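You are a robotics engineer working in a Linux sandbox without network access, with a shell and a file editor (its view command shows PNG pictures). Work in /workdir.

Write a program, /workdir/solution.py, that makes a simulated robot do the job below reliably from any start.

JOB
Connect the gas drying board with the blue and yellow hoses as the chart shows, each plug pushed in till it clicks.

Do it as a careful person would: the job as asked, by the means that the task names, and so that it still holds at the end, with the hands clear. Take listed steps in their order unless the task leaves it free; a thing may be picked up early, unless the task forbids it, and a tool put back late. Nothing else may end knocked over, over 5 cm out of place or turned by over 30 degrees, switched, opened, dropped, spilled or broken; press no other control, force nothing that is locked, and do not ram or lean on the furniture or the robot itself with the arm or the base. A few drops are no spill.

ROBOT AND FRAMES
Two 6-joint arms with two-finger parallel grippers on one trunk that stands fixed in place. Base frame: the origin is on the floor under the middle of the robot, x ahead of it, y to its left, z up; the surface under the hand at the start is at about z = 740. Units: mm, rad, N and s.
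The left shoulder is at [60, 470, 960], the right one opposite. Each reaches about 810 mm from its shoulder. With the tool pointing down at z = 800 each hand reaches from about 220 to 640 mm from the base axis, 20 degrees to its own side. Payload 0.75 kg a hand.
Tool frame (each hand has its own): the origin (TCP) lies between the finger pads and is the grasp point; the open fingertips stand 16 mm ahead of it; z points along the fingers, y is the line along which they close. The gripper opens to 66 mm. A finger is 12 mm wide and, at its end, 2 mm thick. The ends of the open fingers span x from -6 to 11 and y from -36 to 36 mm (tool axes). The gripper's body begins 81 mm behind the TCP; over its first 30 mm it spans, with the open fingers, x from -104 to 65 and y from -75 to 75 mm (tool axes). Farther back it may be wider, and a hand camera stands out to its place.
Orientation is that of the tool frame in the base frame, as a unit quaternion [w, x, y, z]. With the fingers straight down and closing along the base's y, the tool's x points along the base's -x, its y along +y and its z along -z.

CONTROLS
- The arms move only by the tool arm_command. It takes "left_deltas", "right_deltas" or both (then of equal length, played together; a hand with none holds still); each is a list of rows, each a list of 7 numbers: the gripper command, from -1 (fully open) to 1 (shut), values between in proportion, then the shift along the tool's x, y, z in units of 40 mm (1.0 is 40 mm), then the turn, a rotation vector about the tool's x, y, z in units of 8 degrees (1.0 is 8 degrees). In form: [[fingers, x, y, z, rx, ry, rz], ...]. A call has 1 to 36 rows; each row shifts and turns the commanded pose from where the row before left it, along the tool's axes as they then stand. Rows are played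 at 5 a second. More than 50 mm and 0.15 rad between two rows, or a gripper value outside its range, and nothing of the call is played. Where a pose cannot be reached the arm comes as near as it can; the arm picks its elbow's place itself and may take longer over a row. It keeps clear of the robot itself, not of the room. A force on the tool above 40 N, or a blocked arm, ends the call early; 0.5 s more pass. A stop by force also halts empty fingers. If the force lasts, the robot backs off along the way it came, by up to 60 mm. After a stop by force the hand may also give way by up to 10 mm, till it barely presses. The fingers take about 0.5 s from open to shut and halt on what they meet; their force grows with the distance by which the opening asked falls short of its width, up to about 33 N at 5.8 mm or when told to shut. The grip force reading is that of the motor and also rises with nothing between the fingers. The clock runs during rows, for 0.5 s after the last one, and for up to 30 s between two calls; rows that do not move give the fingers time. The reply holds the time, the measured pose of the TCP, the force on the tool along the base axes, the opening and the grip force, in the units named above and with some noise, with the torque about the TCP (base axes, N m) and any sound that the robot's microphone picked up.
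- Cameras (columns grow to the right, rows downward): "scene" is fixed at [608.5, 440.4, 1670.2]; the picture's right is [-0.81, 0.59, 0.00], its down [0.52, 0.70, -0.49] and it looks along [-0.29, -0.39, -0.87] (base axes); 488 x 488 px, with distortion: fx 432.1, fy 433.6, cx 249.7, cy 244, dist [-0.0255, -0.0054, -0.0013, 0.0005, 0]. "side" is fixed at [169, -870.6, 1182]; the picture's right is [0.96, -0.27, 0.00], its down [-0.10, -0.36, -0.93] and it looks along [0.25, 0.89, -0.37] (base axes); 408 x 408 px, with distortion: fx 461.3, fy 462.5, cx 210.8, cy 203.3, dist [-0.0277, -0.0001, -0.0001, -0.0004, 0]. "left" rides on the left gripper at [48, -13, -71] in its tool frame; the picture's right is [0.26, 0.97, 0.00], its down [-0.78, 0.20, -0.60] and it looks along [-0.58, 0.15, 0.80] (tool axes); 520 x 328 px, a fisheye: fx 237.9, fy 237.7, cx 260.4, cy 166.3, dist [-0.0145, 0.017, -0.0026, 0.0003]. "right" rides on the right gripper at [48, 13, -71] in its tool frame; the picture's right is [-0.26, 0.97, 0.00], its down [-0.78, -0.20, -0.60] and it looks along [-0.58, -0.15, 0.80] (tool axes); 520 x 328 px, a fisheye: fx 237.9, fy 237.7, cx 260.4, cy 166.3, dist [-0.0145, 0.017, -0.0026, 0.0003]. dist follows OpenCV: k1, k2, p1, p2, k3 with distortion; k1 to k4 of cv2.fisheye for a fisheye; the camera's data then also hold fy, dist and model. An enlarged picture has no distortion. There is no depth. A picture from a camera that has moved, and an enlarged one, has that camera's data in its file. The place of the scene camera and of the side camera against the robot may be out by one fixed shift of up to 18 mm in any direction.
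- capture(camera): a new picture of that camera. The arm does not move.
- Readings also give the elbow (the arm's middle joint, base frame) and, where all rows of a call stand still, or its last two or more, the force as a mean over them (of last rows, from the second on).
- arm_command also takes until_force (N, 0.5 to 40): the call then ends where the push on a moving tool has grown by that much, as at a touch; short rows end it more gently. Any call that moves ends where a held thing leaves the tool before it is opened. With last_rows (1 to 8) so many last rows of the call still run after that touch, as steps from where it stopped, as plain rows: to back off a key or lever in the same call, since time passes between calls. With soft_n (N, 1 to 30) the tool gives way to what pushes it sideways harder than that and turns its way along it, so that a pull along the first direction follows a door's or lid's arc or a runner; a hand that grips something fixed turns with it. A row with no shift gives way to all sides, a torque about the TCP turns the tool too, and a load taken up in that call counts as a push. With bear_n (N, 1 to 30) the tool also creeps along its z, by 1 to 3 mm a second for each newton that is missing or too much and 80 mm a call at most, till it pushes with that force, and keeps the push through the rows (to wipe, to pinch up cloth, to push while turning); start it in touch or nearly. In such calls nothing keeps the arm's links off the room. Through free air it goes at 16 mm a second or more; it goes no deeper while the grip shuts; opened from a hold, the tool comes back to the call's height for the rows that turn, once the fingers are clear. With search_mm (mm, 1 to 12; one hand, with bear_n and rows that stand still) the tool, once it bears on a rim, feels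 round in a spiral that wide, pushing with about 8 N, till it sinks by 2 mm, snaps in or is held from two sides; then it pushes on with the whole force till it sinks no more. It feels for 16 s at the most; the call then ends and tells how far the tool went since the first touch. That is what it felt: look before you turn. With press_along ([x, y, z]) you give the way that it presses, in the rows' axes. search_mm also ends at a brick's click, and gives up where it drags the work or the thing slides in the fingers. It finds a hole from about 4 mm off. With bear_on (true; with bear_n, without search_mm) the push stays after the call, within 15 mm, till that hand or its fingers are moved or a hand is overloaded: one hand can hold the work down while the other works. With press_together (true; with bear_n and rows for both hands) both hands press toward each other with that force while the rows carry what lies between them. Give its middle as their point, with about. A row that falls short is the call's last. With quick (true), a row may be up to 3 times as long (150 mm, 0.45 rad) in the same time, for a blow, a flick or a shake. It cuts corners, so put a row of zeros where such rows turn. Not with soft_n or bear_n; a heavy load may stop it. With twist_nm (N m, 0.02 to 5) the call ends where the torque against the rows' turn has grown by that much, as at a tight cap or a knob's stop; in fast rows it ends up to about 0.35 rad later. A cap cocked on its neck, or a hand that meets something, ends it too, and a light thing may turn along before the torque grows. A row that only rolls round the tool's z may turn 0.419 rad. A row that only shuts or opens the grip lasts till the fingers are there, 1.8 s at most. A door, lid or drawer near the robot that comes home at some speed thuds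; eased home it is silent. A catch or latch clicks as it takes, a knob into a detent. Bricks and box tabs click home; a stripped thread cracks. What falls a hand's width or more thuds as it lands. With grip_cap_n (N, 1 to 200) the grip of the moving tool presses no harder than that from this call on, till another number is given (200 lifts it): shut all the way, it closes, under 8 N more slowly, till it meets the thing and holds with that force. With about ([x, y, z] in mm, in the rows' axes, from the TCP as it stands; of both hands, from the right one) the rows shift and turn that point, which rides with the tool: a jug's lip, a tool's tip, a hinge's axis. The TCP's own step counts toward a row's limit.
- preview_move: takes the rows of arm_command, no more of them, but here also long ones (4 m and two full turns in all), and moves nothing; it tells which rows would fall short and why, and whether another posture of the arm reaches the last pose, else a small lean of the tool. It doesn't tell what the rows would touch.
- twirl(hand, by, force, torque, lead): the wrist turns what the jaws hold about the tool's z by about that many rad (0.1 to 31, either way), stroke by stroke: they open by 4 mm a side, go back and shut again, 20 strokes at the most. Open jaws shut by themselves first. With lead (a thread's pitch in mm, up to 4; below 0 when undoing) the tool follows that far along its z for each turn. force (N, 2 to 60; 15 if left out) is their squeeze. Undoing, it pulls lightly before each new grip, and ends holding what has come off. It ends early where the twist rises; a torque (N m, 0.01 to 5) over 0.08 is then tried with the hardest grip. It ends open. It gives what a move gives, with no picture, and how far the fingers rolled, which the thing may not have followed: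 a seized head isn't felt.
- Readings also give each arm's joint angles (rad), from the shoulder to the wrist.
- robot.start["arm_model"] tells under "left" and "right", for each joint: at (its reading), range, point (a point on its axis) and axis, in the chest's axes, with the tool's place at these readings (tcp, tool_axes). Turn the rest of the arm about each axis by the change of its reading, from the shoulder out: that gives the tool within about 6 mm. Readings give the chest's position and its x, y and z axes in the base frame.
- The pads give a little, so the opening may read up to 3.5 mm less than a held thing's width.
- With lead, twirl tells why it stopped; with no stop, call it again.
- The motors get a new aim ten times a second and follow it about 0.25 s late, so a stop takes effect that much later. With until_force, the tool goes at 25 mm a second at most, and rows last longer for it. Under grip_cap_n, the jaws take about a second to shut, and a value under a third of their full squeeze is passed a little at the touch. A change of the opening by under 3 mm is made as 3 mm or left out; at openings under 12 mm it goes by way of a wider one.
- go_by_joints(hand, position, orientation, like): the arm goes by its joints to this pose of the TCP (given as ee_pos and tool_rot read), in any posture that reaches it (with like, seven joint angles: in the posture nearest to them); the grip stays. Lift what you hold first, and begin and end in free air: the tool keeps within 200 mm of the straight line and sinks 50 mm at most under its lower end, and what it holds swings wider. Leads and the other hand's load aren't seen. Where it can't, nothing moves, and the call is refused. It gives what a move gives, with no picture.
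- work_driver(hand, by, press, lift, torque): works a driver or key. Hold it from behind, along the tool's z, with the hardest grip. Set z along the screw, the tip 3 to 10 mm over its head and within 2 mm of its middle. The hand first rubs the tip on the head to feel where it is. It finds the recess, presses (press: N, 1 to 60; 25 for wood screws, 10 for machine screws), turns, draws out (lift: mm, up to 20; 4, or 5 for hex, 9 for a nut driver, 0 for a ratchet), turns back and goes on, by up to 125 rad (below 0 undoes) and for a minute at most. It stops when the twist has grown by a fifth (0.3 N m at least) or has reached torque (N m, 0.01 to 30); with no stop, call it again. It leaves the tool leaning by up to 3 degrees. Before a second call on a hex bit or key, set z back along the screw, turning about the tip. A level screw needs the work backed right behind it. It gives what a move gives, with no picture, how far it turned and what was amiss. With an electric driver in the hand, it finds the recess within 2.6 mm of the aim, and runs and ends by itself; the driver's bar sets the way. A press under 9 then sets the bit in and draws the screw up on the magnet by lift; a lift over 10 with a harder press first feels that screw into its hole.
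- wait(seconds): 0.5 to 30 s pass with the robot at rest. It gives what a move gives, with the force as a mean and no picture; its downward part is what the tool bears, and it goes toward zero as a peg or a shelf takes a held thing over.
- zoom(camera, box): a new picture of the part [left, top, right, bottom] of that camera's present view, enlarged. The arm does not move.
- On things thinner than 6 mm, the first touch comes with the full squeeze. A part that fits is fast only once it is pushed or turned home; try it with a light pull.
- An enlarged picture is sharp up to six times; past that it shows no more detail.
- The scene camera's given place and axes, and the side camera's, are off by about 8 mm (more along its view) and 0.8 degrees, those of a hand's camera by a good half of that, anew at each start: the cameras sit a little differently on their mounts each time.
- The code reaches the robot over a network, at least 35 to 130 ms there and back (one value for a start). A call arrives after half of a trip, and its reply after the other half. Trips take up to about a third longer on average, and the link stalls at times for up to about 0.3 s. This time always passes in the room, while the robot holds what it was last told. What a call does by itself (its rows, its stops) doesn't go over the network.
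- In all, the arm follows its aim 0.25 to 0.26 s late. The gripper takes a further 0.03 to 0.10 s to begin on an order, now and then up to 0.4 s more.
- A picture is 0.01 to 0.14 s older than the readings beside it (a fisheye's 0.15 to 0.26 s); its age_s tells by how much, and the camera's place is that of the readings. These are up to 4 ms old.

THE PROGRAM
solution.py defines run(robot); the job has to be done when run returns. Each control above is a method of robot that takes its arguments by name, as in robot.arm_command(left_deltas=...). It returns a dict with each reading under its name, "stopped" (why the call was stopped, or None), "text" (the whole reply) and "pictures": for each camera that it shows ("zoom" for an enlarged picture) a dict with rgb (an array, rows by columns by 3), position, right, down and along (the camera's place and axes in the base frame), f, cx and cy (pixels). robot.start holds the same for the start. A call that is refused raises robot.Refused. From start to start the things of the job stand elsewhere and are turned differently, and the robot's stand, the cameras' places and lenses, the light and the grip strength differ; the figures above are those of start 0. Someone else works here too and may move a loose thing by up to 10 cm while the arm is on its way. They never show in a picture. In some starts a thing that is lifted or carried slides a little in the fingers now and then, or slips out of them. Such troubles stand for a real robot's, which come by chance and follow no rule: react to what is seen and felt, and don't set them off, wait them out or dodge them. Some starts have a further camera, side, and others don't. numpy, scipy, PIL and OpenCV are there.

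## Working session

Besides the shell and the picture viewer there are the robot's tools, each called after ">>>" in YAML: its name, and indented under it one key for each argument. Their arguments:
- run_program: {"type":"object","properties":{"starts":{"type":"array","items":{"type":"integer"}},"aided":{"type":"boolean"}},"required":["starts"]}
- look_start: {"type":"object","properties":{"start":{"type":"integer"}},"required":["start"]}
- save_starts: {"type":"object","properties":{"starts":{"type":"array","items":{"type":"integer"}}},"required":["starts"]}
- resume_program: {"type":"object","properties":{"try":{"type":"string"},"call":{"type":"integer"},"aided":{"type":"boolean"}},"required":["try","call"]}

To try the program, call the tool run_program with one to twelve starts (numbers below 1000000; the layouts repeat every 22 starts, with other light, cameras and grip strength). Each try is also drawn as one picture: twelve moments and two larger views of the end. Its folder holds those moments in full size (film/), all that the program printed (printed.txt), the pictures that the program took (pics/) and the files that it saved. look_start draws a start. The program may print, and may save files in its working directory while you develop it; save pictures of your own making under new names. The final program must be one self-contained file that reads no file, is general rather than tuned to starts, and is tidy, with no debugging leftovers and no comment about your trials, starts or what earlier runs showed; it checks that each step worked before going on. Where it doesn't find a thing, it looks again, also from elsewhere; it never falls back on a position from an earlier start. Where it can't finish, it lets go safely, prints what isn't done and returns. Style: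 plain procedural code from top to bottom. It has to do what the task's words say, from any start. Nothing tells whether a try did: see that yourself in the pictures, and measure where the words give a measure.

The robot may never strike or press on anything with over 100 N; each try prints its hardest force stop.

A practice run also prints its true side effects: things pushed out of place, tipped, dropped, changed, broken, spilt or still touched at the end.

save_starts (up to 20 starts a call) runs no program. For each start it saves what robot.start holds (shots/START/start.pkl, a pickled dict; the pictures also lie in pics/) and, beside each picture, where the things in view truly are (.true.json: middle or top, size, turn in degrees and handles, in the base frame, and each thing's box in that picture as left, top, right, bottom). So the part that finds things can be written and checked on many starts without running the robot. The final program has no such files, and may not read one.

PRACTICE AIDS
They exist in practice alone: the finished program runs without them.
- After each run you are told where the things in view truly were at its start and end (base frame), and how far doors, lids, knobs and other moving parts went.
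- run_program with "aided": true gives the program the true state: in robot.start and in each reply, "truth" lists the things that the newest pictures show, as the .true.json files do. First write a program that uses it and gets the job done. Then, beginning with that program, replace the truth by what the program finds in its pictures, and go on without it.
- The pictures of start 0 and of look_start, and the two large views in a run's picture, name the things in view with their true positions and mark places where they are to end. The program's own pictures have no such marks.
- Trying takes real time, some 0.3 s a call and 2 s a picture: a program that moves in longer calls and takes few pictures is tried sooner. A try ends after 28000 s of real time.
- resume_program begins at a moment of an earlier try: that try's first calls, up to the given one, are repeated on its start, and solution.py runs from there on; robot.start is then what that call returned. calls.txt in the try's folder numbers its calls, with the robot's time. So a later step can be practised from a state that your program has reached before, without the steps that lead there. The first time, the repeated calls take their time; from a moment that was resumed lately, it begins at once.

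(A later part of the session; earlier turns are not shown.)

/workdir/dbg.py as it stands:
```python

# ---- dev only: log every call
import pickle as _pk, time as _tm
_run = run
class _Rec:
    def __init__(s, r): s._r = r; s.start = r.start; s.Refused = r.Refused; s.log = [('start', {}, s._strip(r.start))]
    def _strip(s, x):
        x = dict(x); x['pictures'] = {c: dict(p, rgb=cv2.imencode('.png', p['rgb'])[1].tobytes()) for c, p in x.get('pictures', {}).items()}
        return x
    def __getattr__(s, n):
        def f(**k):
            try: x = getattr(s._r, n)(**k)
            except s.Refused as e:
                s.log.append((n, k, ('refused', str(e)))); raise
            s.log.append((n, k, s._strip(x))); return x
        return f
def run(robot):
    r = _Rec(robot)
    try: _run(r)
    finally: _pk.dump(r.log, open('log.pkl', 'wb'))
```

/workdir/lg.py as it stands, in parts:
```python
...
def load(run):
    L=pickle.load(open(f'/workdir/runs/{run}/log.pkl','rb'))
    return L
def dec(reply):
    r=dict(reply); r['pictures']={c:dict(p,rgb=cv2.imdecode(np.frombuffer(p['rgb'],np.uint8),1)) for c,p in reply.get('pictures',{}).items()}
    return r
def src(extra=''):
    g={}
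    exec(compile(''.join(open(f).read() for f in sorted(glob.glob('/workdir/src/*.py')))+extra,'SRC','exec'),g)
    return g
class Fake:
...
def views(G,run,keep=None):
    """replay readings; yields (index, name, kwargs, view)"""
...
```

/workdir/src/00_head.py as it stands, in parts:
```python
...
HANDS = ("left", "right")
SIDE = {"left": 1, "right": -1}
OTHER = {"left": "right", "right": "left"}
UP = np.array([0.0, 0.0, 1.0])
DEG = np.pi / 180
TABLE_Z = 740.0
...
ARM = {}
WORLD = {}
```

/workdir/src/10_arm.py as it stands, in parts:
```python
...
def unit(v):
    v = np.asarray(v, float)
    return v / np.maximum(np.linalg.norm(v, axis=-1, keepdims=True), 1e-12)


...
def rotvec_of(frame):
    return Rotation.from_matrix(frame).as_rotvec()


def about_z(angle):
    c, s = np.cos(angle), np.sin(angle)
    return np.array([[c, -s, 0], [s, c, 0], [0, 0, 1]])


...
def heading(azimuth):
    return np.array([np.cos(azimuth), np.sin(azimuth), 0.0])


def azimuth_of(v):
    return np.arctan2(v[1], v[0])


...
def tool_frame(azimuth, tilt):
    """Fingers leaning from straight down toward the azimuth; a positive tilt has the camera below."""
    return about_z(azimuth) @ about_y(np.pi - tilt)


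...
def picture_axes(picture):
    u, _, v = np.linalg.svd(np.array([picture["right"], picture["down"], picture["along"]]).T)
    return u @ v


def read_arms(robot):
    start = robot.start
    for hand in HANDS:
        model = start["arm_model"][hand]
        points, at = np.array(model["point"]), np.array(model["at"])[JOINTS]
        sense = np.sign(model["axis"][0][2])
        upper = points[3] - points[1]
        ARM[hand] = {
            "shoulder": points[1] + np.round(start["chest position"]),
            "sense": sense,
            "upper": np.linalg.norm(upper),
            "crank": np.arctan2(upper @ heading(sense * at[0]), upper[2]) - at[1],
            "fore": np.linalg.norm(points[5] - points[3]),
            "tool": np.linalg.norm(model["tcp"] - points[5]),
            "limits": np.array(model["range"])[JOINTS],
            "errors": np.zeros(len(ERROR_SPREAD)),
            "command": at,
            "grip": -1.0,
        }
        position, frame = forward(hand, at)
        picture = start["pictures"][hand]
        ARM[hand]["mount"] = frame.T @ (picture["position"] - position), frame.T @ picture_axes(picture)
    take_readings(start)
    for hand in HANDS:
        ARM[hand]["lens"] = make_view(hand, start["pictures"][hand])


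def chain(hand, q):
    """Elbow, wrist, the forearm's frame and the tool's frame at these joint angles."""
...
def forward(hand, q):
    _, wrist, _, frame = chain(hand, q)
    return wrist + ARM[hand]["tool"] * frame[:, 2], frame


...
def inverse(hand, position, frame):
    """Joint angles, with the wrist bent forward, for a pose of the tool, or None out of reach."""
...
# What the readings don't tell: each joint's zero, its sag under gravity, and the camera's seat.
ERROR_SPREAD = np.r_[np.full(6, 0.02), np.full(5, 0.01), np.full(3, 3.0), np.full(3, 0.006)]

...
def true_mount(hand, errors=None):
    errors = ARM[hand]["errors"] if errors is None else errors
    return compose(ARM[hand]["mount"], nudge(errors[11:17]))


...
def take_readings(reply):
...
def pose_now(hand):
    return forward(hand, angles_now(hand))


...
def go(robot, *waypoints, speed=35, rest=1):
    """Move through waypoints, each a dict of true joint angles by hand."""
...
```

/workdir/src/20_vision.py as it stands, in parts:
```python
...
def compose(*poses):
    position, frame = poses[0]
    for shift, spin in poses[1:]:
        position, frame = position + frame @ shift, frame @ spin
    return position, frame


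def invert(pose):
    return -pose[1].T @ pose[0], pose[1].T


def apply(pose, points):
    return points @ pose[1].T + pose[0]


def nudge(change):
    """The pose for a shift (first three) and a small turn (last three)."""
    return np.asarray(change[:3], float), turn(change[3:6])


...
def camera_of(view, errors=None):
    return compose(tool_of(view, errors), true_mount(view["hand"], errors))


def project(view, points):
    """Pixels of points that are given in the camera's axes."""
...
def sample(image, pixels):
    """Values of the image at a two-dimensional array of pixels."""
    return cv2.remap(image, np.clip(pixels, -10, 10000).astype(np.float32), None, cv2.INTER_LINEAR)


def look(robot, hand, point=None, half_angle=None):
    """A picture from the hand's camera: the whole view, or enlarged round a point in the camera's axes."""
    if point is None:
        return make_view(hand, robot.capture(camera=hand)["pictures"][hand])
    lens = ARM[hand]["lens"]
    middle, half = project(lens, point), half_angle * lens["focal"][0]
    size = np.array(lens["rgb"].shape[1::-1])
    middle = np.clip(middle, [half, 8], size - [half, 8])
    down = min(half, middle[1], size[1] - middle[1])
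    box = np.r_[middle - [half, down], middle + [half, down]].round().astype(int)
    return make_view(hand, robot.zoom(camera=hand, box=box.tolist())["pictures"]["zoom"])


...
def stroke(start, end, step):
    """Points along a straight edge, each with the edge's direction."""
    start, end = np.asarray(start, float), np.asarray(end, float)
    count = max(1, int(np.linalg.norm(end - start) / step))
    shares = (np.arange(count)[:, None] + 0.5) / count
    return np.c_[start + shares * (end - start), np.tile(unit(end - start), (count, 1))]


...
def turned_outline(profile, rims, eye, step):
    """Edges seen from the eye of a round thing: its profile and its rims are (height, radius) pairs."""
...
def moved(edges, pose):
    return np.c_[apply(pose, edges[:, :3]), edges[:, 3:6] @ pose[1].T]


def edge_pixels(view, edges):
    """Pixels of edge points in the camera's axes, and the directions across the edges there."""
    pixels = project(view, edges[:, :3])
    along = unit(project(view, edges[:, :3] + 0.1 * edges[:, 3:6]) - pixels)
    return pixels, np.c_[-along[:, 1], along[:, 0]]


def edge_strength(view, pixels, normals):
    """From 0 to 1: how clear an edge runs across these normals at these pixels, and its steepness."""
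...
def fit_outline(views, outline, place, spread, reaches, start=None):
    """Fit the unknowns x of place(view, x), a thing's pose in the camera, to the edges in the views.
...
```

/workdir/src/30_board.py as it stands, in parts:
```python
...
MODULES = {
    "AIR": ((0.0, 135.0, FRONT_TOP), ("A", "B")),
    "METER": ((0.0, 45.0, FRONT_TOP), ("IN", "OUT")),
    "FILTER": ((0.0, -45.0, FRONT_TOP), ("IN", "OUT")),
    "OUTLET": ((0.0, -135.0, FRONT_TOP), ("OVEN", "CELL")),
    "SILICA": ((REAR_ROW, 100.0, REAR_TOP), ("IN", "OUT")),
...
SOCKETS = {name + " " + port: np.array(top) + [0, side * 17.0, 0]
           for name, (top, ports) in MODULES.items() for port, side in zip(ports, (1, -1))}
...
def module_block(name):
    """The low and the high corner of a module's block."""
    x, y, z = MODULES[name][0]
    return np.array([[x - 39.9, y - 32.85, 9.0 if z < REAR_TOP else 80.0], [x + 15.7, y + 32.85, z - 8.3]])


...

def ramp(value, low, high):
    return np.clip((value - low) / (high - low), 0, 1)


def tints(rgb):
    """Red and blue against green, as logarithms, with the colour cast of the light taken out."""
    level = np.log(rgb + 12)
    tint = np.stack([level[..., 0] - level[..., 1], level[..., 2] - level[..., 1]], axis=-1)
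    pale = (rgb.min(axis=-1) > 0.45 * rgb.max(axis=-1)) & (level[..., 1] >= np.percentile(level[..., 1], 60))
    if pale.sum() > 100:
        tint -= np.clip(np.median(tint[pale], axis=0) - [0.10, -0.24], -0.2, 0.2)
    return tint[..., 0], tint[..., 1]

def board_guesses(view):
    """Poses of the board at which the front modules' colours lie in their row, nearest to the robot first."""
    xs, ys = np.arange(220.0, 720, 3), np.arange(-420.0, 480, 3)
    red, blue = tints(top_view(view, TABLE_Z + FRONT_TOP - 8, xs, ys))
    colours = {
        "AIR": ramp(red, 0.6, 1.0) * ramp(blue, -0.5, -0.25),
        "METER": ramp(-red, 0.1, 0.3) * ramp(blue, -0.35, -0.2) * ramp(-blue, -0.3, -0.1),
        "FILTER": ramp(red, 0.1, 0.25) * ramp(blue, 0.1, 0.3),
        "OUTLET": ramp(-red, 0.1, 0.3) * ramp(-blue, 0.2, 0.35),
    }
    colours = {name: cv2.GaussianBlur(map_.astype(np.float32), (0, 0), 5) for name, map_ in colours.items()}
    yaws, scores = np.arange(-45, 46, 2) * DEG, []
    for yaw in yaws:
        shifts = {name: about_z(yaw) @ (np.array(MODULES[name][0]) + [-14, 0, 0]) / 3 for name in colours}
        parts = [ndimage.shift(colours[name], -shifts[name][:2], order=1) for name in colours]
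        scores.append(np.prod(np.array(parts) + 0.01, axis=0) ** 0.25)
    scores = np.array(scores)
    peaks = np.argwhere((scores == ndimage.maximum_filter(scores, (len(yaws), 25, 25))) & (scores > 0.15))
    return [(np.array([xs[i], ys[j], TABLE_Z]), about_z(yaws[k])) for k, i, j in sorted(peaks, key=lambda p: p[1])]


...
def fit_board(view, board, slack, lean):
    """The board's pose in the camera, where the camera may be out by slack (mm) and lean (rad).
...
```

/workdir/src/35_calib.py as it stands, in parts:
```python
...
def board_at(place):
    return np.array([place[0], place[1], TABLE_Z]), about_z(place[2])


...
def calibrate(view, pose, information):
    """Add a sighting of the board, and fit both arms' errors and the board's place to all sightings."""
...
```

```bash
cd /workdir; cat > t7.py <<'E'
import lg, numpy as np,sys
np.set_printoptions(suppress=True,linewidth=200,precision=1)
G=lg.src(); globals().update({k:v for k,v in G.items() if not k.startswith('__')})
L=lg.load(f'014_start{sys.argv[1]}'); read_arms(lg.Fake(lg.dec(L[0][2])))
cmd={h:forward(h,ARM[h]['command']) for h in HANDS}; keys=set()
for n,k,r in L[1:]:
    if n!='arm_command': continue
    take_readings(r); keys|=set(r)
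    for h in HANDS:
        if h+'_deltas' not in k: continue
        qs=[ARM[h]['read']]*3
        for row in k[h+'_deltas']:
            cmd[h]=compose(cmd[h],nudge(np.r_[np.array(row[1:4])*40,np.array(row[4:])*8*DEG])); qs.append(inverse(h,*cmd[h]))
        p=forward(h,ARM[h]['read'])
        if h==sys.argv[2]: print(len(qs)-3,r['time'],cmd[h][0]-p[0],rotvec_of(cmd[h][1]@p[1].T)*1e3,(qs[-1]-ARM[h]['read'])*1e3,np.sign(qs[-1]-qs[-4]).astype(int),round(qs[-1][4],2))
print(keys); print(r['text'])
E
python3 t7.py 9 left
```

```text
22 5.2 [-1.3  0.7 -1.4] [-4.4  5.   2.9] [ -1.5 -12.8  27.6   7.  -15.2   3.5] [ 1  1 -1  1  1  1] 1.86
9 9.3 [-1.1  1.2  6.6] [-15.4  -2.5  -9.5] [ -1.5 -20.4   7.8   6.6  -4.2 -12.6] [ 1 -1  1 -1 -1 -1] 1.11
5 11.2 [-1.4  1.6 -4.4] [ 0.9 11.4 -1.8] [-3.3  0.5 13.1 10.9 -8.1 -7. ] [-1  1  1  1 -1 -1] 1.16
11 14.1 [-3.1  0.4  0.3] [-9.3  8.1 -8.3] [  0.9 -60.3 116.6  12.6 -61.9  -1.2] [ 1  1 -1  1  1 -1] 1.93
14 17.8 [0.4 0.8 4.1] [-12.1  -3.6   5.9] [ -3.3 -11.6   2.1   3.8  -2.2   1.6] [-1 -1  1 -1 -1 -1] 0.79
7 19.9 [ 1.6 -2.5  2.7] [-9.6  5.3  0.6] [ -4.9   5.9 -17.6  10.5   3.2  -6.2] [ 1  1 -1 -1  1  1] 1.22
12 23.1 [0.5 0.3 5.5] [-13.7 -10.4  -3.1] [ -3.9 -12.8   1.4   7.6  -4.  -10.1] [-1 -1  1  1 -1 -1] 1.01
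6 25.0 [-2.7  2.1  3.2] [-5.4 -3.2 -1. ] [ -2.8 -16.5   9.6   3.5   2.7  -4.2] [-1 -1  1  1  1 -1] 1.17
6 27.0 [0.3 1.4 2.6] [-6.9 -7.7  7.5] [ -4.5 -10.2   5.6   5.1  -5.4  -1.6] [-1 -1  1  1 -1  1] 0.81
3 28.3 [ 1.5 -3.  -1.5] [ 1.  -2.6  0.5] [ 6.3 10.1 -6.5 -5.1 -7.3  7.4] [ 1  1 -1 -1 -1  1] 0.73
3 29.7 [ 1.9  0.6 -1.3] [ 0.2 -0.1 -2.2] [-4.2  5.9 -3.1  1.9 -0.7 -7.8] [-1  1 -1  1 -1 -1] 0.98
15 33.4 [ 2.8  0.2 -1.7] [-2.4  4.9  5.1] [-6.1 10.3 -6.3  0.7  4.8  1.2] [-1  1 -1  1  1 -1] 0.57
17 37.6 [ 0.5  0.4 -0. ] [-11.   -0.6   3.1] [ -2.8  -1.5   8.2  29.9  -9.7 -26.1] [-1  1 -1  1 -1 -1] 0.46
18 42.1 [ 1.  -1.7  0.3] [-9.8 -1.7 -0.3] [ -1.2   3.4  -3.1 -11.6  -8.6  15. ] [-1  1 -1 -1 -1  1] 0.35
15 45.9 [-2.1 -2.5  2.4] [-15.1   3.3  -0.9] [  2.7  -2.6   2.8  20.4 -11.5 -11.7] [-1  1 -1  1 -1 -1] 0.41
13 49.3 [-3.4 -2.   2.5] [-11.3   1.1  -2.4] [ 4.9 -9.1 10.2  0.9 -8.2  8.9] [-1  1 -1 -1 -1  1] 0.91
13 52.7 [-1.6 -1.3  3.5] [-16.7   1.3  -6.6] [  2.2 -18.9  23.1   1.7 -15.8  13.8] [-1  1 -1 -1 -1  1] 1.43
10 55.6 [ 2.   0.7 -2.4] [-4.6  2.3 -4.3] [ -5.9   0.5   6.9   0.7 -15.2  -0.4] [-1  1 -1 -1 -1  1] 0.86
12 58.8 [-0.8 -0.8 -2.9] [-8.5  8.2 -2.9] [ -0.8   3.5   2.3  -6.  -11.3  14.1] [-1  1 -1 -1 -1  1] 0.87
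31 65.8 [3.5 1.7 0.5] [-3.6  0.2  4.3] [-8.4  3.5 -5.4  3.3  4.8 -3.9] [-1  1 -1  1 -1 -1] 0.5
30 72.7 [-0.   0.2 -4.4] [ 0.8 11.4  0.4] [-3.3  6.8 -1.3  8.7 -8.5 -4.2] [-1  1 -1 -1 -1  1] 0.95
19 77.3 [1.3 2.4 4. ] [ -2.5 -13.3  -3.1] [ -8.2  -8.   -5.6  -2.    0.2 -11.2] [-1 -1 -1  1  1 -1] 1.52
3 78.5 [1.5 2.4 3.4] [ -1.8 -11.4  -3.1] [ -8.2  -6.   -5.6  -2.    0.2 -11.2] [-1 -1 -1 -1  1 -1] 1.52
{"right joints allow a turn about the tool's z of", 'left_joint angles', 'chest position', 'left_wrist_force', 'right_ft_torque', 'left_elbow', 'right_width', 'right_elbow', 'left_ee_pos', 'left_ft_torque', 'left_width', 'left_gripper_force', "left joints allow a turn about the tool's z of", 'right_mean force', 'left_mean force', 'left_tool_rot', 'time', 'chest axes', 'right_joint angles', 'right_tool_rot', 'right_gripper_force', 'stopped', 'text', 'right_ee_pos', 'right_wrist_force', 'pictures'}
time: 145.7
left_ee_pos: [328.2, 378.2, 1051.2]
left_tool_rot: [0.0, -0.004, 1.0, -0.002]
left_wrist_force: [1.4, -0.2, 0.4]
left_ft_torque: [0.01, -0.03, 0.07]
left_width: 25.9
left_gripper_force: 0.0
left_joint angles: [0.326, -0.25, 0.0, 1.869, 0.003, 1.522, 0.332]
left_elbow: [43.7, 475.1, 1265.0]
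right_ee_pos: [331.1, -378.5, 1045.8]
right_tool_rot: [-0.002, 0.001, 1.0, 0.005]
right_wrist_force: [7.9, 2.8, 1.7]
right_ft_torque: [0.02, -0.31, -0.04]
right_width: 13.0
right_gripper_force: 0.1
right_joint angles: [0.318, -0.239, 0.0, 1.876, 0.012, 1.504, 0.318]
right_elbow: [46.9, -473.9, 1266.1]
right joints allow a turn about the tool's z of: [2.618, -3.316]
chest position: [-0.2, -0.0, 960.1]
chest axes: [[1.0, 0.0, 0.0], [0.0, 1.0, 0.0], [0.0, 0.0, 1.0]]
```

```bash
cd /workdir; python3 - <<'E'
import cv2, numpy as np, json
np.set_printoptions(suppress=True,linewidth=200,precision=2)
T=[];B=[];Y=[]
for s in range(40):
  for h in('left','right'):
    rgb=cv2.imread(f'shots/{s}/pics/000_{h}.png')[:,:,::-1].astype(np.float32)
    l=np.log(rgb+12); t=np.stack([l[...,0]-l[...,1],l[...,2]-l[...,1],rgb[...,1]],-1)
    pale=(rgb.min(-1)>0.45*rgb.max(-1))&(l[...,1]>=np.percentile(l[...,1],70)); pale[130:]=0
    T.append(np.median(t[pale],0))
    tr=json.load(open(f'shots/{s}/pics/000_{h}.true.json'))['things']
    for x in tr:
        b=x['box']; c=t[max(b[1]-25,0):b[3]+25,max(b[0]-25,0):b[2]+25].reshape(-1,3)
        if len(c)<100: continue
        if 'plug' in x['name']:
            k=np.argsort(c[:,0]-c[:,1])[:30]; 
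            if c[k,1].mean()>0.1 and c[k,0].mean()<-0.3: B.append(c[k].mean(0))
        if 'yellow' in x['name']:
            k=np.argsort(c[:,1])[:30]; Y.append(c[k].mean(0))
for A in (T,B,Y): print(len(A),np.percentile(A,[0,5,50,95,100],axis=0).T)
E
```

```text
Traceback (most recent call last):
  File "<stdin>", line 12, in <module>
KeyError: 'box'
```

```bash
cd /workdir; python3 - <<'E'
import cv2, numpy as np, json
np.set_printoptions(suppress=True,linewidth=200,precision=2)
T=[];B=[];Y=[]
for s in range(40):
  for h in('left','right'):
    rgb=cv2.imread(f'shots/{s}/pics/000_{h}.png')[:,:,::-1].astype(np.float32)
    l=np.log(rgb+12); t=np.stack([l[...,0]-l[...,1],l[...,2]-l[...,1],rgb[...,1]],-1)
    pale=(rgb.min(-1)>0.45*rgb.max(-1))&(l[...,1]>=np.percentile(l[...,1],70)); pale[130:]=0
    T.append(np.median(t[pale],0))
    tr=json.load(open(f'shots/{s}/pics/000_{h}.true.json'))['things']
    for x in tr:
        if 'box' not in x: continue
        b=x['box']; c=t[max(b[1]-25,0):b[3]+25,max(b[0]-25,0):b[2]+25].reshape(-1,3)
        if len(c)<100: continue
        if 'plug' in x['name']:
            k=np.argsort(c[:,0]-c[:,1])[:30]; 
            if c[k,1].mean()>0.1 and c[k,0].mean()<-0.3: B.append(c[k].mean(0))
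        if 'yellow' in x['name']:
            k=np.argsort(c[:,1])[:30]; Y.append(c[k].mean(0))
for A in (T,B,Y): print(len(A),np.percentile(A,[0,5,50,95,100],axis=0).T)
E
```

```text
80 [[  0.04   0.05   0.09   0.13   0.18]
 [ -0.27  -0.24  -0.19  -0.12  -0.11]
 [126.   134.9  159.   208.1  220.  ]]
553 [[ -0.62  -0.54  -0.46  -0.34  -0.31]
 [  0.28   0.34   0.41   0.46   0.52]
 [ 60.23  73.1   95.13 127.33 144.93]]
80 [[  0.17   0.21   0.26   0.3    0.36]
 [ -1.62  -1.5   -1.32  -1.12  -0.51]
 [102.   117.72 139.83 183.   204.7 ]]
```

```bash
cd /workdir; python3 - <<'E'
p='/workdir/src/30_board.py'; s=open(p).read()
a=s.index('def ramp'); b=s.index('def board_guesses')
s=s[:a]+s[b:]
open(p,'w').write(s)
p='/workdir/src/20_vision.py'; s=open(p).read()
s=s.replace('''def look(robot''','''def ramp(value, low, high):
    return np.clip((value - low) / (high - low), 0, 1)


def tints(rgb):
    """Red and blue against green, as logarithms."""
    level = np.log(rgb + 12)
    return level[..., 0] - level[..., 1], level[..., 2] - level[..., 1]


def look(robot''')
open(p,'w').write(s)
p='/workdir/src/10_arm.py'; s=open(p).read()
s=s.replace('np.full(6, 0.02), np.full(5, 0.01), np.full(3, 3.0), np.full(3, 0.006)','0.02, 0.012, 0.012, 0.05, 0.03, 0.06, np.full(5, 0.001), np.full(3, 0.7), np.full(3, 0.006)')
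s=s.replace('compose(ARM[hand]["mount"], nudge(errors[11:17]))','compose(ARM[hand]["seat"], nudge(errors[11:17]))')
s=s.replace('''frame.T @ picture_axes(picture)
''','''frame.T @ picture_axes(picture)
        ARM[hand]["seat"] = ARM[hand]["mount"]
''')
open(p,'w').write(s)
E
cat >> src/35_calib.py <<'E'
FINGER = np.array([[-10.8, 2.5, -10.0], [-1.7, -0.1, 15.1], [8.2, 0.4, 16.8], [12.9, 13.8, -10.0]])


def seat_camera(view):
    """Find where the camera sits on its hand from the outline of the open fingers."""
    hand = view["hand"]
    corners = [(FINGER + [0, ARM[hand]["width"] / 2, 0]) * [1, side, 1] for side in (1, -1)]
    edges = np.vstack([stroke(a, b, 1.0)[1:-1] for finger in corners for a, b in zip(finger, finger[1:])])
    guess = invert(ARM[hand]["mount"])
    shifts = np.array(list(itertools.product(np.arange(-8, 8.1, 1), np.arange(-8, 8.1, 1), range(-8, 9, 2))))
    pixels = project(view, apply(guess, edges[:, :3])[:, None] + shifts)
    normals = edge_pixels(view, moved(edges, guess))[1][:, None]
    dark = np.log(sample(view["level"], pixels).sum(axis=-1) + 1)
    outward = np.sign(np.repeat([1, -1], len(edges) // 2))[:, None, None] * normals
    step = np.log(sample(view["level"], pixels + 3 * outward).sum(axis=-1) + 1) - dark
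    start = shifts[np.argmax((edge_strength(view, pixels, normals)[0] * (step > 0)).mean(axis=0))]
    x, _, share = fit_outline([view], lambda *_: edges, lambda _, x: compose((x, np.eye(3)), guess),
                              np.full(3, 6.0), (4, 3, 2, 2), start)
    if share > 0.5:
        ARM[hand]["seat"] = invert(compose((x, np.eye(3)), guess))
    return share > 0.5


def sight_board(view):
    """Measure the board in a picture and learn from it; gives its pose in the camera, or None."""
    count = sum(sighting["hand"] == view["hand"] for sighting in WORLD["sightings"])
    slack, lean = (28, 0.05) if count < 2 else (14, 0.025) if count < 4 else (6, 0.012)
    pose, information, share = fit_board(view, WORLD["board"], slack, lean)
    if share < 0.35:
        return None
    calibrate(view, pose, information)
    return pose


E
cat > src/40_plug.py <<'E'
# ---------------------------------------------------------------- plugs

# Plug axes: origin in the middle of the coloured body, z from the nose toward the hose.
PLUG = [(-26.2, 1.3), (-24.6, 2.6), (-23.0, 3.0), (-13.2, 3.0), (-13.2, 6.9), (13.2, 6.9), (13.2, 4.4), (23.0, 2.8)]
PLUG_RIMS = [PLUG[0], PLUG[4], PLUG[5]]
PLUG_RADIUS = 7.0
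# Places along and across a plug, and how much its colour there speaks for it.
PLUG_PATTERN = np.array(
    [(a, b, 1 / 15) for a in (-11, -5.5, 0, 5.5, 11) for b in (-4.5, 0, 4.5)]
    + [(a, b, -0.08) for a in (-9, 0, 9) for b in (-10, 10)]
    + [(a, b, -0.08) for a in (-18.5, 18.5) for b in (-5.5, 5.5)]
    + [(a, 0, -0.06) for a in (-20, -24, -31)]
    + [(a, 0, 0.05) for a in (27, 30, 33)])


def frame_along(axis, across):
    """The frame with this z axis and its x axis nearest to the direction across."""
    z = unit(axis)
    y = unit(np.cross(z, across))
    return np.array([np.cross(y, z), y, z]).T


def colour_map(rgb, colour):
    red, blue = tints(rgb)
    if colour == "blue":
        return (ramp(blue - red, 0.3, 0.6) * ramp(blue, 0.05, 0.2) * ramp(-red, 0.05, 0.2)).astype(np.float32)
    return (ramp(-blue, 0.6, 1.0) * ramp(-red, -0.55, -0.4)).astype(np.float32)


def plug_outline(view, eye):
    return turned_outline(PLUG, PLUG_RIMS, eye, 0.7)


def plug_guesses(view, colour, middles, axes, least):
    """Of all these middles and axes, the pairs at which a plug seems to be, the likeliest first."""
    shade = colour_map(view["rgb"], colour)
    to_camera = invert(camera_of(view))

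    def shade_at(points):
        pixels = project(view, points)
        return ndimage.map_coordinates(shade, [pixels[..., 1], pixels[..., 0]], order=1)

    middles = middles[shade_at(apply(to_camera, middles)) > 0.3]
    seen, scores = apply(to_camera, middles), []
    for axis in axes @ to_camera[1].T:
        spots = PLUG_PATTERN[:, :1] * axis + PLUG_PATTERN[:, 1:2] * unit(np.cross(axis, seen))[:, None]
        scores.append(shade_at(seen[:, None] + spots) @ PLUG_PATTERN[:, 2])
    scores, best, guesses = np.max(scores, axis=0), np.argmax(scores, axis=0), []
    rays = unit(seen)
    while len(scores) and scores.max() > least and len(guesses) < 12:
        k = scores.argmax()
        guesses.append((middles[k], axes[best[k]], scores[k]))
        scores[np.linalg.norm(rays - rays[k], axis=1) * np.linalg.norm(seen[k]) < 12] = 0
    return guesses


def fit_plug(views, plug, spread, reaches, carrier=camera_of):
    """Fit a plug's pose to pictures; spread tells how far it may shift along and turn about its x, y (and z)."""
    cameras = {id(view): compose(invert(carrier(view)), plug) for view in views}
    x, _, share = fit_outline(views, plug_outline, lambda view, x: compose(cameras[id(view)], nudge(np.r_[x, 0])),
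                              np.array(spread, float), reaches)
    return compose(plug, nudge(np.r_[x, 0])), share


def plugs_on_table(view, colour, around, extent):
    """Poses of the plugs of this colour that lie within the extent of a place, each with its x axis up."""
    xs, ys = [np.arange(around[k] - extent[k], around[k] + extent[k], 1.5) for k in (0, 1)]
    middles = np.stack(np.broadcast_arrays(xs[:, None], ys, TABLE_Z + PLUG_RADIUS), axis=-1).reshape(-1, 3)
    axes = np.array([heading(angle * DEG) for angle in range(0, 360, 10)])
    plugs = []
    for middle, axis, score in plug_guesses(view, colour, middles, axes, 0.6):
        scale = view["focal"][0] / np.linalg.norm(middle - camera_of(view)[0])
        reaches = np.geomspace(max(2.5 * scale, 2.5), 2, 4)
        plug, share = fit_plug([view], (middle, frame_along(axis, UP)), (1.5, 3, 3, 0.15, 0.03), reaches)
        plugs.append((plug, score, share))
    return plugs


E
cat > src/50_room.py <<'E'
# ---------------------------------------------------------------- keeping clear

# Balls (x, y, z, radius) that fill the gripper, in tool axes.
GRIPPER = np.array([
    (0, 0, -28, 20), (0, -16, -52, 26), (0, 16, -52, 26),
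    (0, -58, -84, 22), (0, -22, -84, 24), (0, 22, -84, 24), (0, 58, -84, 22),
    (54, -13, -84, 15), (54, 13, -84, 15), (-50, 0, -105, 24), (-90, 0, -108, 30),
    (0, 0, -125, 40), (0, 0, -165, 38)], float)


def arm_balls(hand, q):
    elbow, wrist, _, frame = chain(hand, q)
    gripper = wrist + (GRIPPER[:, :3] + [0, 0, ARM[hand]["tool"]]) @ frame.T
    links = np.r_[np.linspace(wrist, elbow, 6), np.linspace(elbow, ARM[hand]["shoulder"], 5)[1:]]
    return np.r_[gripper, links], np.r_[GRIPPER[:, 3], np.full(len(links), 36.0)]


def obstacles():
    """Low and high corners, in board axes, of the modules, the plugs that are in, and the chart."""
    boxes = [module_block(name) * [[1, 1, 0], [1, 1, 1]] for name in MODULES]
    boxes += [SOCKETS[name] + [[-8, -8, -10], [8, 8, 42 if name in WORLD["plugged"] else 0]] for name in SOCKETS]
    return np.array(boxes + [[[165, -200, 0], [400, 200, 330]]])


def room_left(hand, q):
    """The least distance from the gripper's body and the arm to the table and the things on it."""
    centres, radii = arm_balls(hand, q)
    points, boxes = apply(invert(WORLD["board"]), centres)[:, None], obstacles()
    gaps = np.linalg.norm(np.maximum(np.maximum(boxes[:, 0] - points, points - boxes[:, 1]), 0), axis=-1)
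    return np.min(np.minimum(gaps.min(axis=1), centres[:, 2] - TABLE_Z) - radii)


def room_between(angles):
    """The least distance between the two arms at these joint angles."""
    (a, a_radii), (b, b_radii) = [arm_balls(hand, angles[hand]) for hand in HANDS]
    return np.min(np.linalg.norm(a[:, None] - b, axis=-1) - a_radii[:, None] - b_radii)


def posture(hand, position, frame):
    """Joint angles for a pose that keeps the arm well away from its singular postures, or None."""
    q = inverse(hand, np.asarray(position, float), frame)
    if q is None or q[4] < 0.3 or q[2] - ARM[hand]["crank"] < 0.45 or abs(q[3]) > 2.3:
        return None
    return q


def parked(hand):
    return inverse(hand, np.array([340.0, SIDE[hand] * 380, 1050]), tool_frame(0, 0))


def aimed(hand, target, frame, distance):
    """Joint angles at which the camera sees the target from this distance, just ahead of the fingertips."""
    sight = ARM[hand]["mount"][0] + distance * np.array([-0.19, SIDE[hand] * 0.05, 0.98])
    return posture(hand, target - frame @ sight, frame)


def look_at(robot, hand, point, half_angle):
    """An enlarged picture round a point of the base frame."""
    camera = compose(pose_now(hand), true_mount(hand))
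    return look(robot, hand, apply(invert(camera), point), half_angle)


E
cat > src/60_survey.py <<'E'
# ---------------------------------------------------------------- the survey


def find_board(robot):
    """Look for the board from above, from one place after another."""
    for hand, x, y in (("left", 370, 70), ("left", 310, 30), ("right", 340, -90), ("left", 430, 150)):
        above = inverse(hand, np.array([x, y, 1060.0]), tool_frame(0, 0))
        go(robot, {OTHER[hand]: parked(OTHER[hand])}, {hand: above})
        view = look(robot, hand)
        seat_camera(view)
        for guess in board_guesses(view):
            WORLD["board"], WORLD["place"] = guess, np.r_[guess[0][:2], azimuth_of(guess[1][:, 0])]
            if sight_board(view) is not None:
                return True
    return False


def calibrate_arm(robot, hand):
    """Look at the board from several sides; tells whether it was seen often enough."""
    side, seen = SIDE[hand], 0
    go(robot, {OTHER[hand]: parked(OTHER[hand])})
    for azimuth, tilt, roll, distance in ((30, 20, 0, 350), (75, 15, 0, 300), (50, 40, 25, 260), (15, 45, 0, 270),
                                          (-15, 25, 0, 280), (-60, -15, 0, 300), (45, 25, -25, 300), (60, 30, 0, 350)):
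        frame = tool_frame(-side * azimuth * DEG, tilt * DEG) @ about_z(side * roll * DEG)
        options = [aimed(hand, apply(WORLD["board"], np.array([30.0, side * y, 70])), frame, distance)
                   for y in (30, 80, 130, 180)]
        options = [q for q in options if q is not None and room_left(hand, q) > 40]
        if options and seen < 6:
            go(robot, {hand: options[0]})
            view = look(robot, hand)
            if ARM[hand]["seat"] is ARM[hand]["mount"]:
                seat_camera(view)
            seen += sight_board(view) is not None
    return seen >= 3


def look_over_hoses(robot, hand):
    """A picture of the table on this hand's side of the board."""
    side = SIDE[hand]
    middle = WORLD["board"][0] + [40, side * 320, 0]
    options = [aimed(hand, middle - [back, 0, 0], tool_frame(side * 90 * DEG, -10 * DEG), 330) for back in (0, 40, 80, 120)]
    go(robot, {hand: next(q for q in options if q is not None)})
    return look_at(robot, hand, middle, 0.72)


E
cat > e8.py <<'E'
def run(robot):
    read_arms(robot)
    WORLD.update(sightings=[], plugged=[])
    print(find_board(robot))
    for h in HANDS:
        print(calibrate_arm(robot,h), len(WORLD['sightings']))
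        v=look_over_hoses(robot,h); look(robot,h)
    print(WORLD['place'].round(3))
E
cat > t8.py <<'E'
import lg, numpy as np, time, sys, pickle
np.set_printoptions(suppress=True,linewidth=200,precision=2)
G=lg.src(); globals().update({k:v for k,v in G.items() if not k.startswith('__')})
for s in (0,6,9,17):
    meta,err,place=pickle.load(open(f'v/cal{s}.pkl','rb'))
    sel=[[m['i'] for m in meta if m['fisheye'] is not None and m['hand']==h][k] for h in HANDS for k in(0,1)]
    L=lg.load(f'014_start{s}')
    for v in lg.views(G,f'014_start{s}',set(sel)):
        h=v['hand']; ARM[h]['width']=v['width']; t=time.time(); ok=seat_camera(v)
        print(s,h,v['width'],ok,compose(invert(ARM[h]['mount']),ARM[h]['seat'])[0],err[h][11:14],round(time.time()-t,2))
WORLD.update(board=board_at(place),plugged=[])
class R: pass
G['go']=lambda robot,*w,**k: print([{h:q.round(2) for h,q in x.items()} for x in w]); G['look']=lambda *a:None; G['look_at']=G['look']; G['sight_board']=lambda v:1
for h in HANDS: calibrate_arm(None,h); look_over_hoses(None,h)
E
python3 t8.py
```

```text
0 left 66.0 False [0. 0. 0.] [-2.03  0.47  0.92] 0.07
0 left 66.0 False [0. 0. 0.] [-2.03  0.47  0.92] 0.05
0 right 36.0 False [0. 0. 0.] [-0.12  1.86  1.12] 0.05
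0 right 36.0 False [0. 0. 0.] [-0.12  1.86  1.12] 0.06
6 left 66.1 False [0. 0. 0.] [ 1.88 -3.44 -3.33] 0.05
6 left 66.1 False [0. 0. 0.] [ 1.88 -3.44 -3.33] 0.05
6 right 66.1 False [0. 0. 0.] [4.37 3.5  0.59] 0.05
6 right 66.1 False [0. 0. 0.] [4.37 3.5  0.59] 0.05
9 left 65.9 False [0. 0. 0.] [-2.06  2.46  3.04] 0.06
9 left 65.9 False [0. 0. 0.] [-2.06  2.46  3.04] 0.05
9 right 65.9 False [0. 0. 0.] [ 1.83 -0.96 -1.04] 0.05
9 right 19.8 False [0. 0. 0.] [ 1.83 -0.96 -1.04] 0.05
17 left 66.0 True [-7.8  -2.82 -1.  ] [ 0.36 -0.27 -2.65] 0.05
17 left 20.2 False [-7.8  -2.82 -1.  ] [ 0.36 -0.27 -2.65] 0.05
17 right 66.0 False [0. 0. 0.] [ 0.51  2.92 -4.07] 0.05
17 right 66.0 False [0. 0. 0.] [ 0.51  2.92 -4.07] 0.05
[{'right': array([ 0.31, -0.21,  1.84, -0.  ,  1.52,  0.31])}]
[{'left': array([ 0.79,  0.13,  1.44, -0.09,  1.23,  0.28])}]
[{'left': array([ 0.56,  0.43,  1.11,  0.18,  1.41, -0.76])}]
[{'left': array([ 0.57,  0.05,  2.06,  0.51,  0.41, -1.14])}]
[{'left': array([ 1.06,  0.1 ,  2.05, -1.01,  0.64,  1.53])}]
[{'left': array([ 0.99,  0.5 ,  1.15, -0.42,  1.37,  1.31])}]
[{'left': array([0.67, 0.12, 1.66, 0.06, 0.93, 0.3 ])}]
[{'left': array([0.01, 0.31, 1.4 , 0.18, 1.44, 1.55])}]
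[{'left': array([ 0.31, -0.21,  1.84, -0.  ,  1.52,  0.31])}]
[{'right': array([ 1.02,  0.57,  0.78, -0.16,  1.49,  0.49])}]Traceback (most recent call last):
  File "/workdir/t8.py", line 14, in <module>
    for h in HANDS: calibrate_arm(None,h); look_over_hoses(None,h)
                    ~~~~~~~~~~~~~^^^^^^^^
  File "SRC", line 861, in calibrate_arm
  File "SRC", line 661, in seat_camera
TypeError: 'NoneType' object is not subscriptable
```

```bash
cd /workdir; sed -i 's/outward = np.sign(np.repeat(\[1, -1\], len(edges) \/\/ 2))\[:, None, None\] \* normals/outward = np.repeat([-1, 1], len(edges) \/\/ 2)[:, None, None] * normals/' src/35_calib.py; python3 t8.py 2>&1 | cut -c1-100 | grep -v '^\[' | head -40; wc -l src/*
```

```text
0 left 66.0 True [-2.07  1.01  1.45] [-2.03  0.47  0.92] 0.07
0 left 66.0 True [-2.08  1.01  1.43] [-2.03  0.47  0.92] 0.05
0 right 36.0 True [0.42 2.11 1.76] [-0.12  1.86  1.12] 0.06
0 right 36.0 True [0.39 2.06 2.03] [-0.12  1.86  1.12] 0.06
6 left 66.1 True [ 1.11 -2.85 -4.19] [ 1.88 -3.44 -3.33] 0.05
6 left 66.1 True [ 1.11 -2.79 -4.2 ] [ 1.88 -3.44 -3.33] 0.05
6 right 66.1 True [3.32 3.58 0.61] [4.37 3.5  0.59] 0.05
6 right 66.1 True [3.31 3.59 0.6 ] [4.37 3.5  0.59] 0.06
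9 left 65.9 True [-1.2   2.08  2.81] [-2.06  2.46  3.04] 0.05
9 left 65.9 True [-1.21  2.04  2.87] [-2.06  2.46  3.04] 0.06
9 right 65.9 True [ 1.51 -1.85 -0.81] [ 1.83 -0.96 -1.04] 0.06
9 right 19.8 True [ 1.43 -2.15  0.08] [ 1.83 -0.96 -1.04] 0.06
17 left 66.0 True [-0.46  1.32 -1.46] [ 0.36 -0.27 -2.65] 0.06
17 left 20.2 True [-0.28  1.09 -0.64] [ 0.36 -0.27 -2.65] 0.06
17 right 66.0 True [ 1.43  2.47 -3.82] [ 0.51  2.92 -4.07] 0.06
17 right 66.0 True [ 1.42  2.48 -3.9 ] [ 0.51  2.92 -4.07] 0.06
   25 src/00_head.py
  262 src/10_arm.py
  224 src/20_vision.py
  107 src/30_board.py
   71 src/35_calib.py
   78 src/40_plug.py
   62 src/50_room.py
   45 src/60_survey.py
  874 total
```

```bash
cd /workdir; cat src/*.py e8.py dbg.py > solution.py
```

```text
(no output)
```

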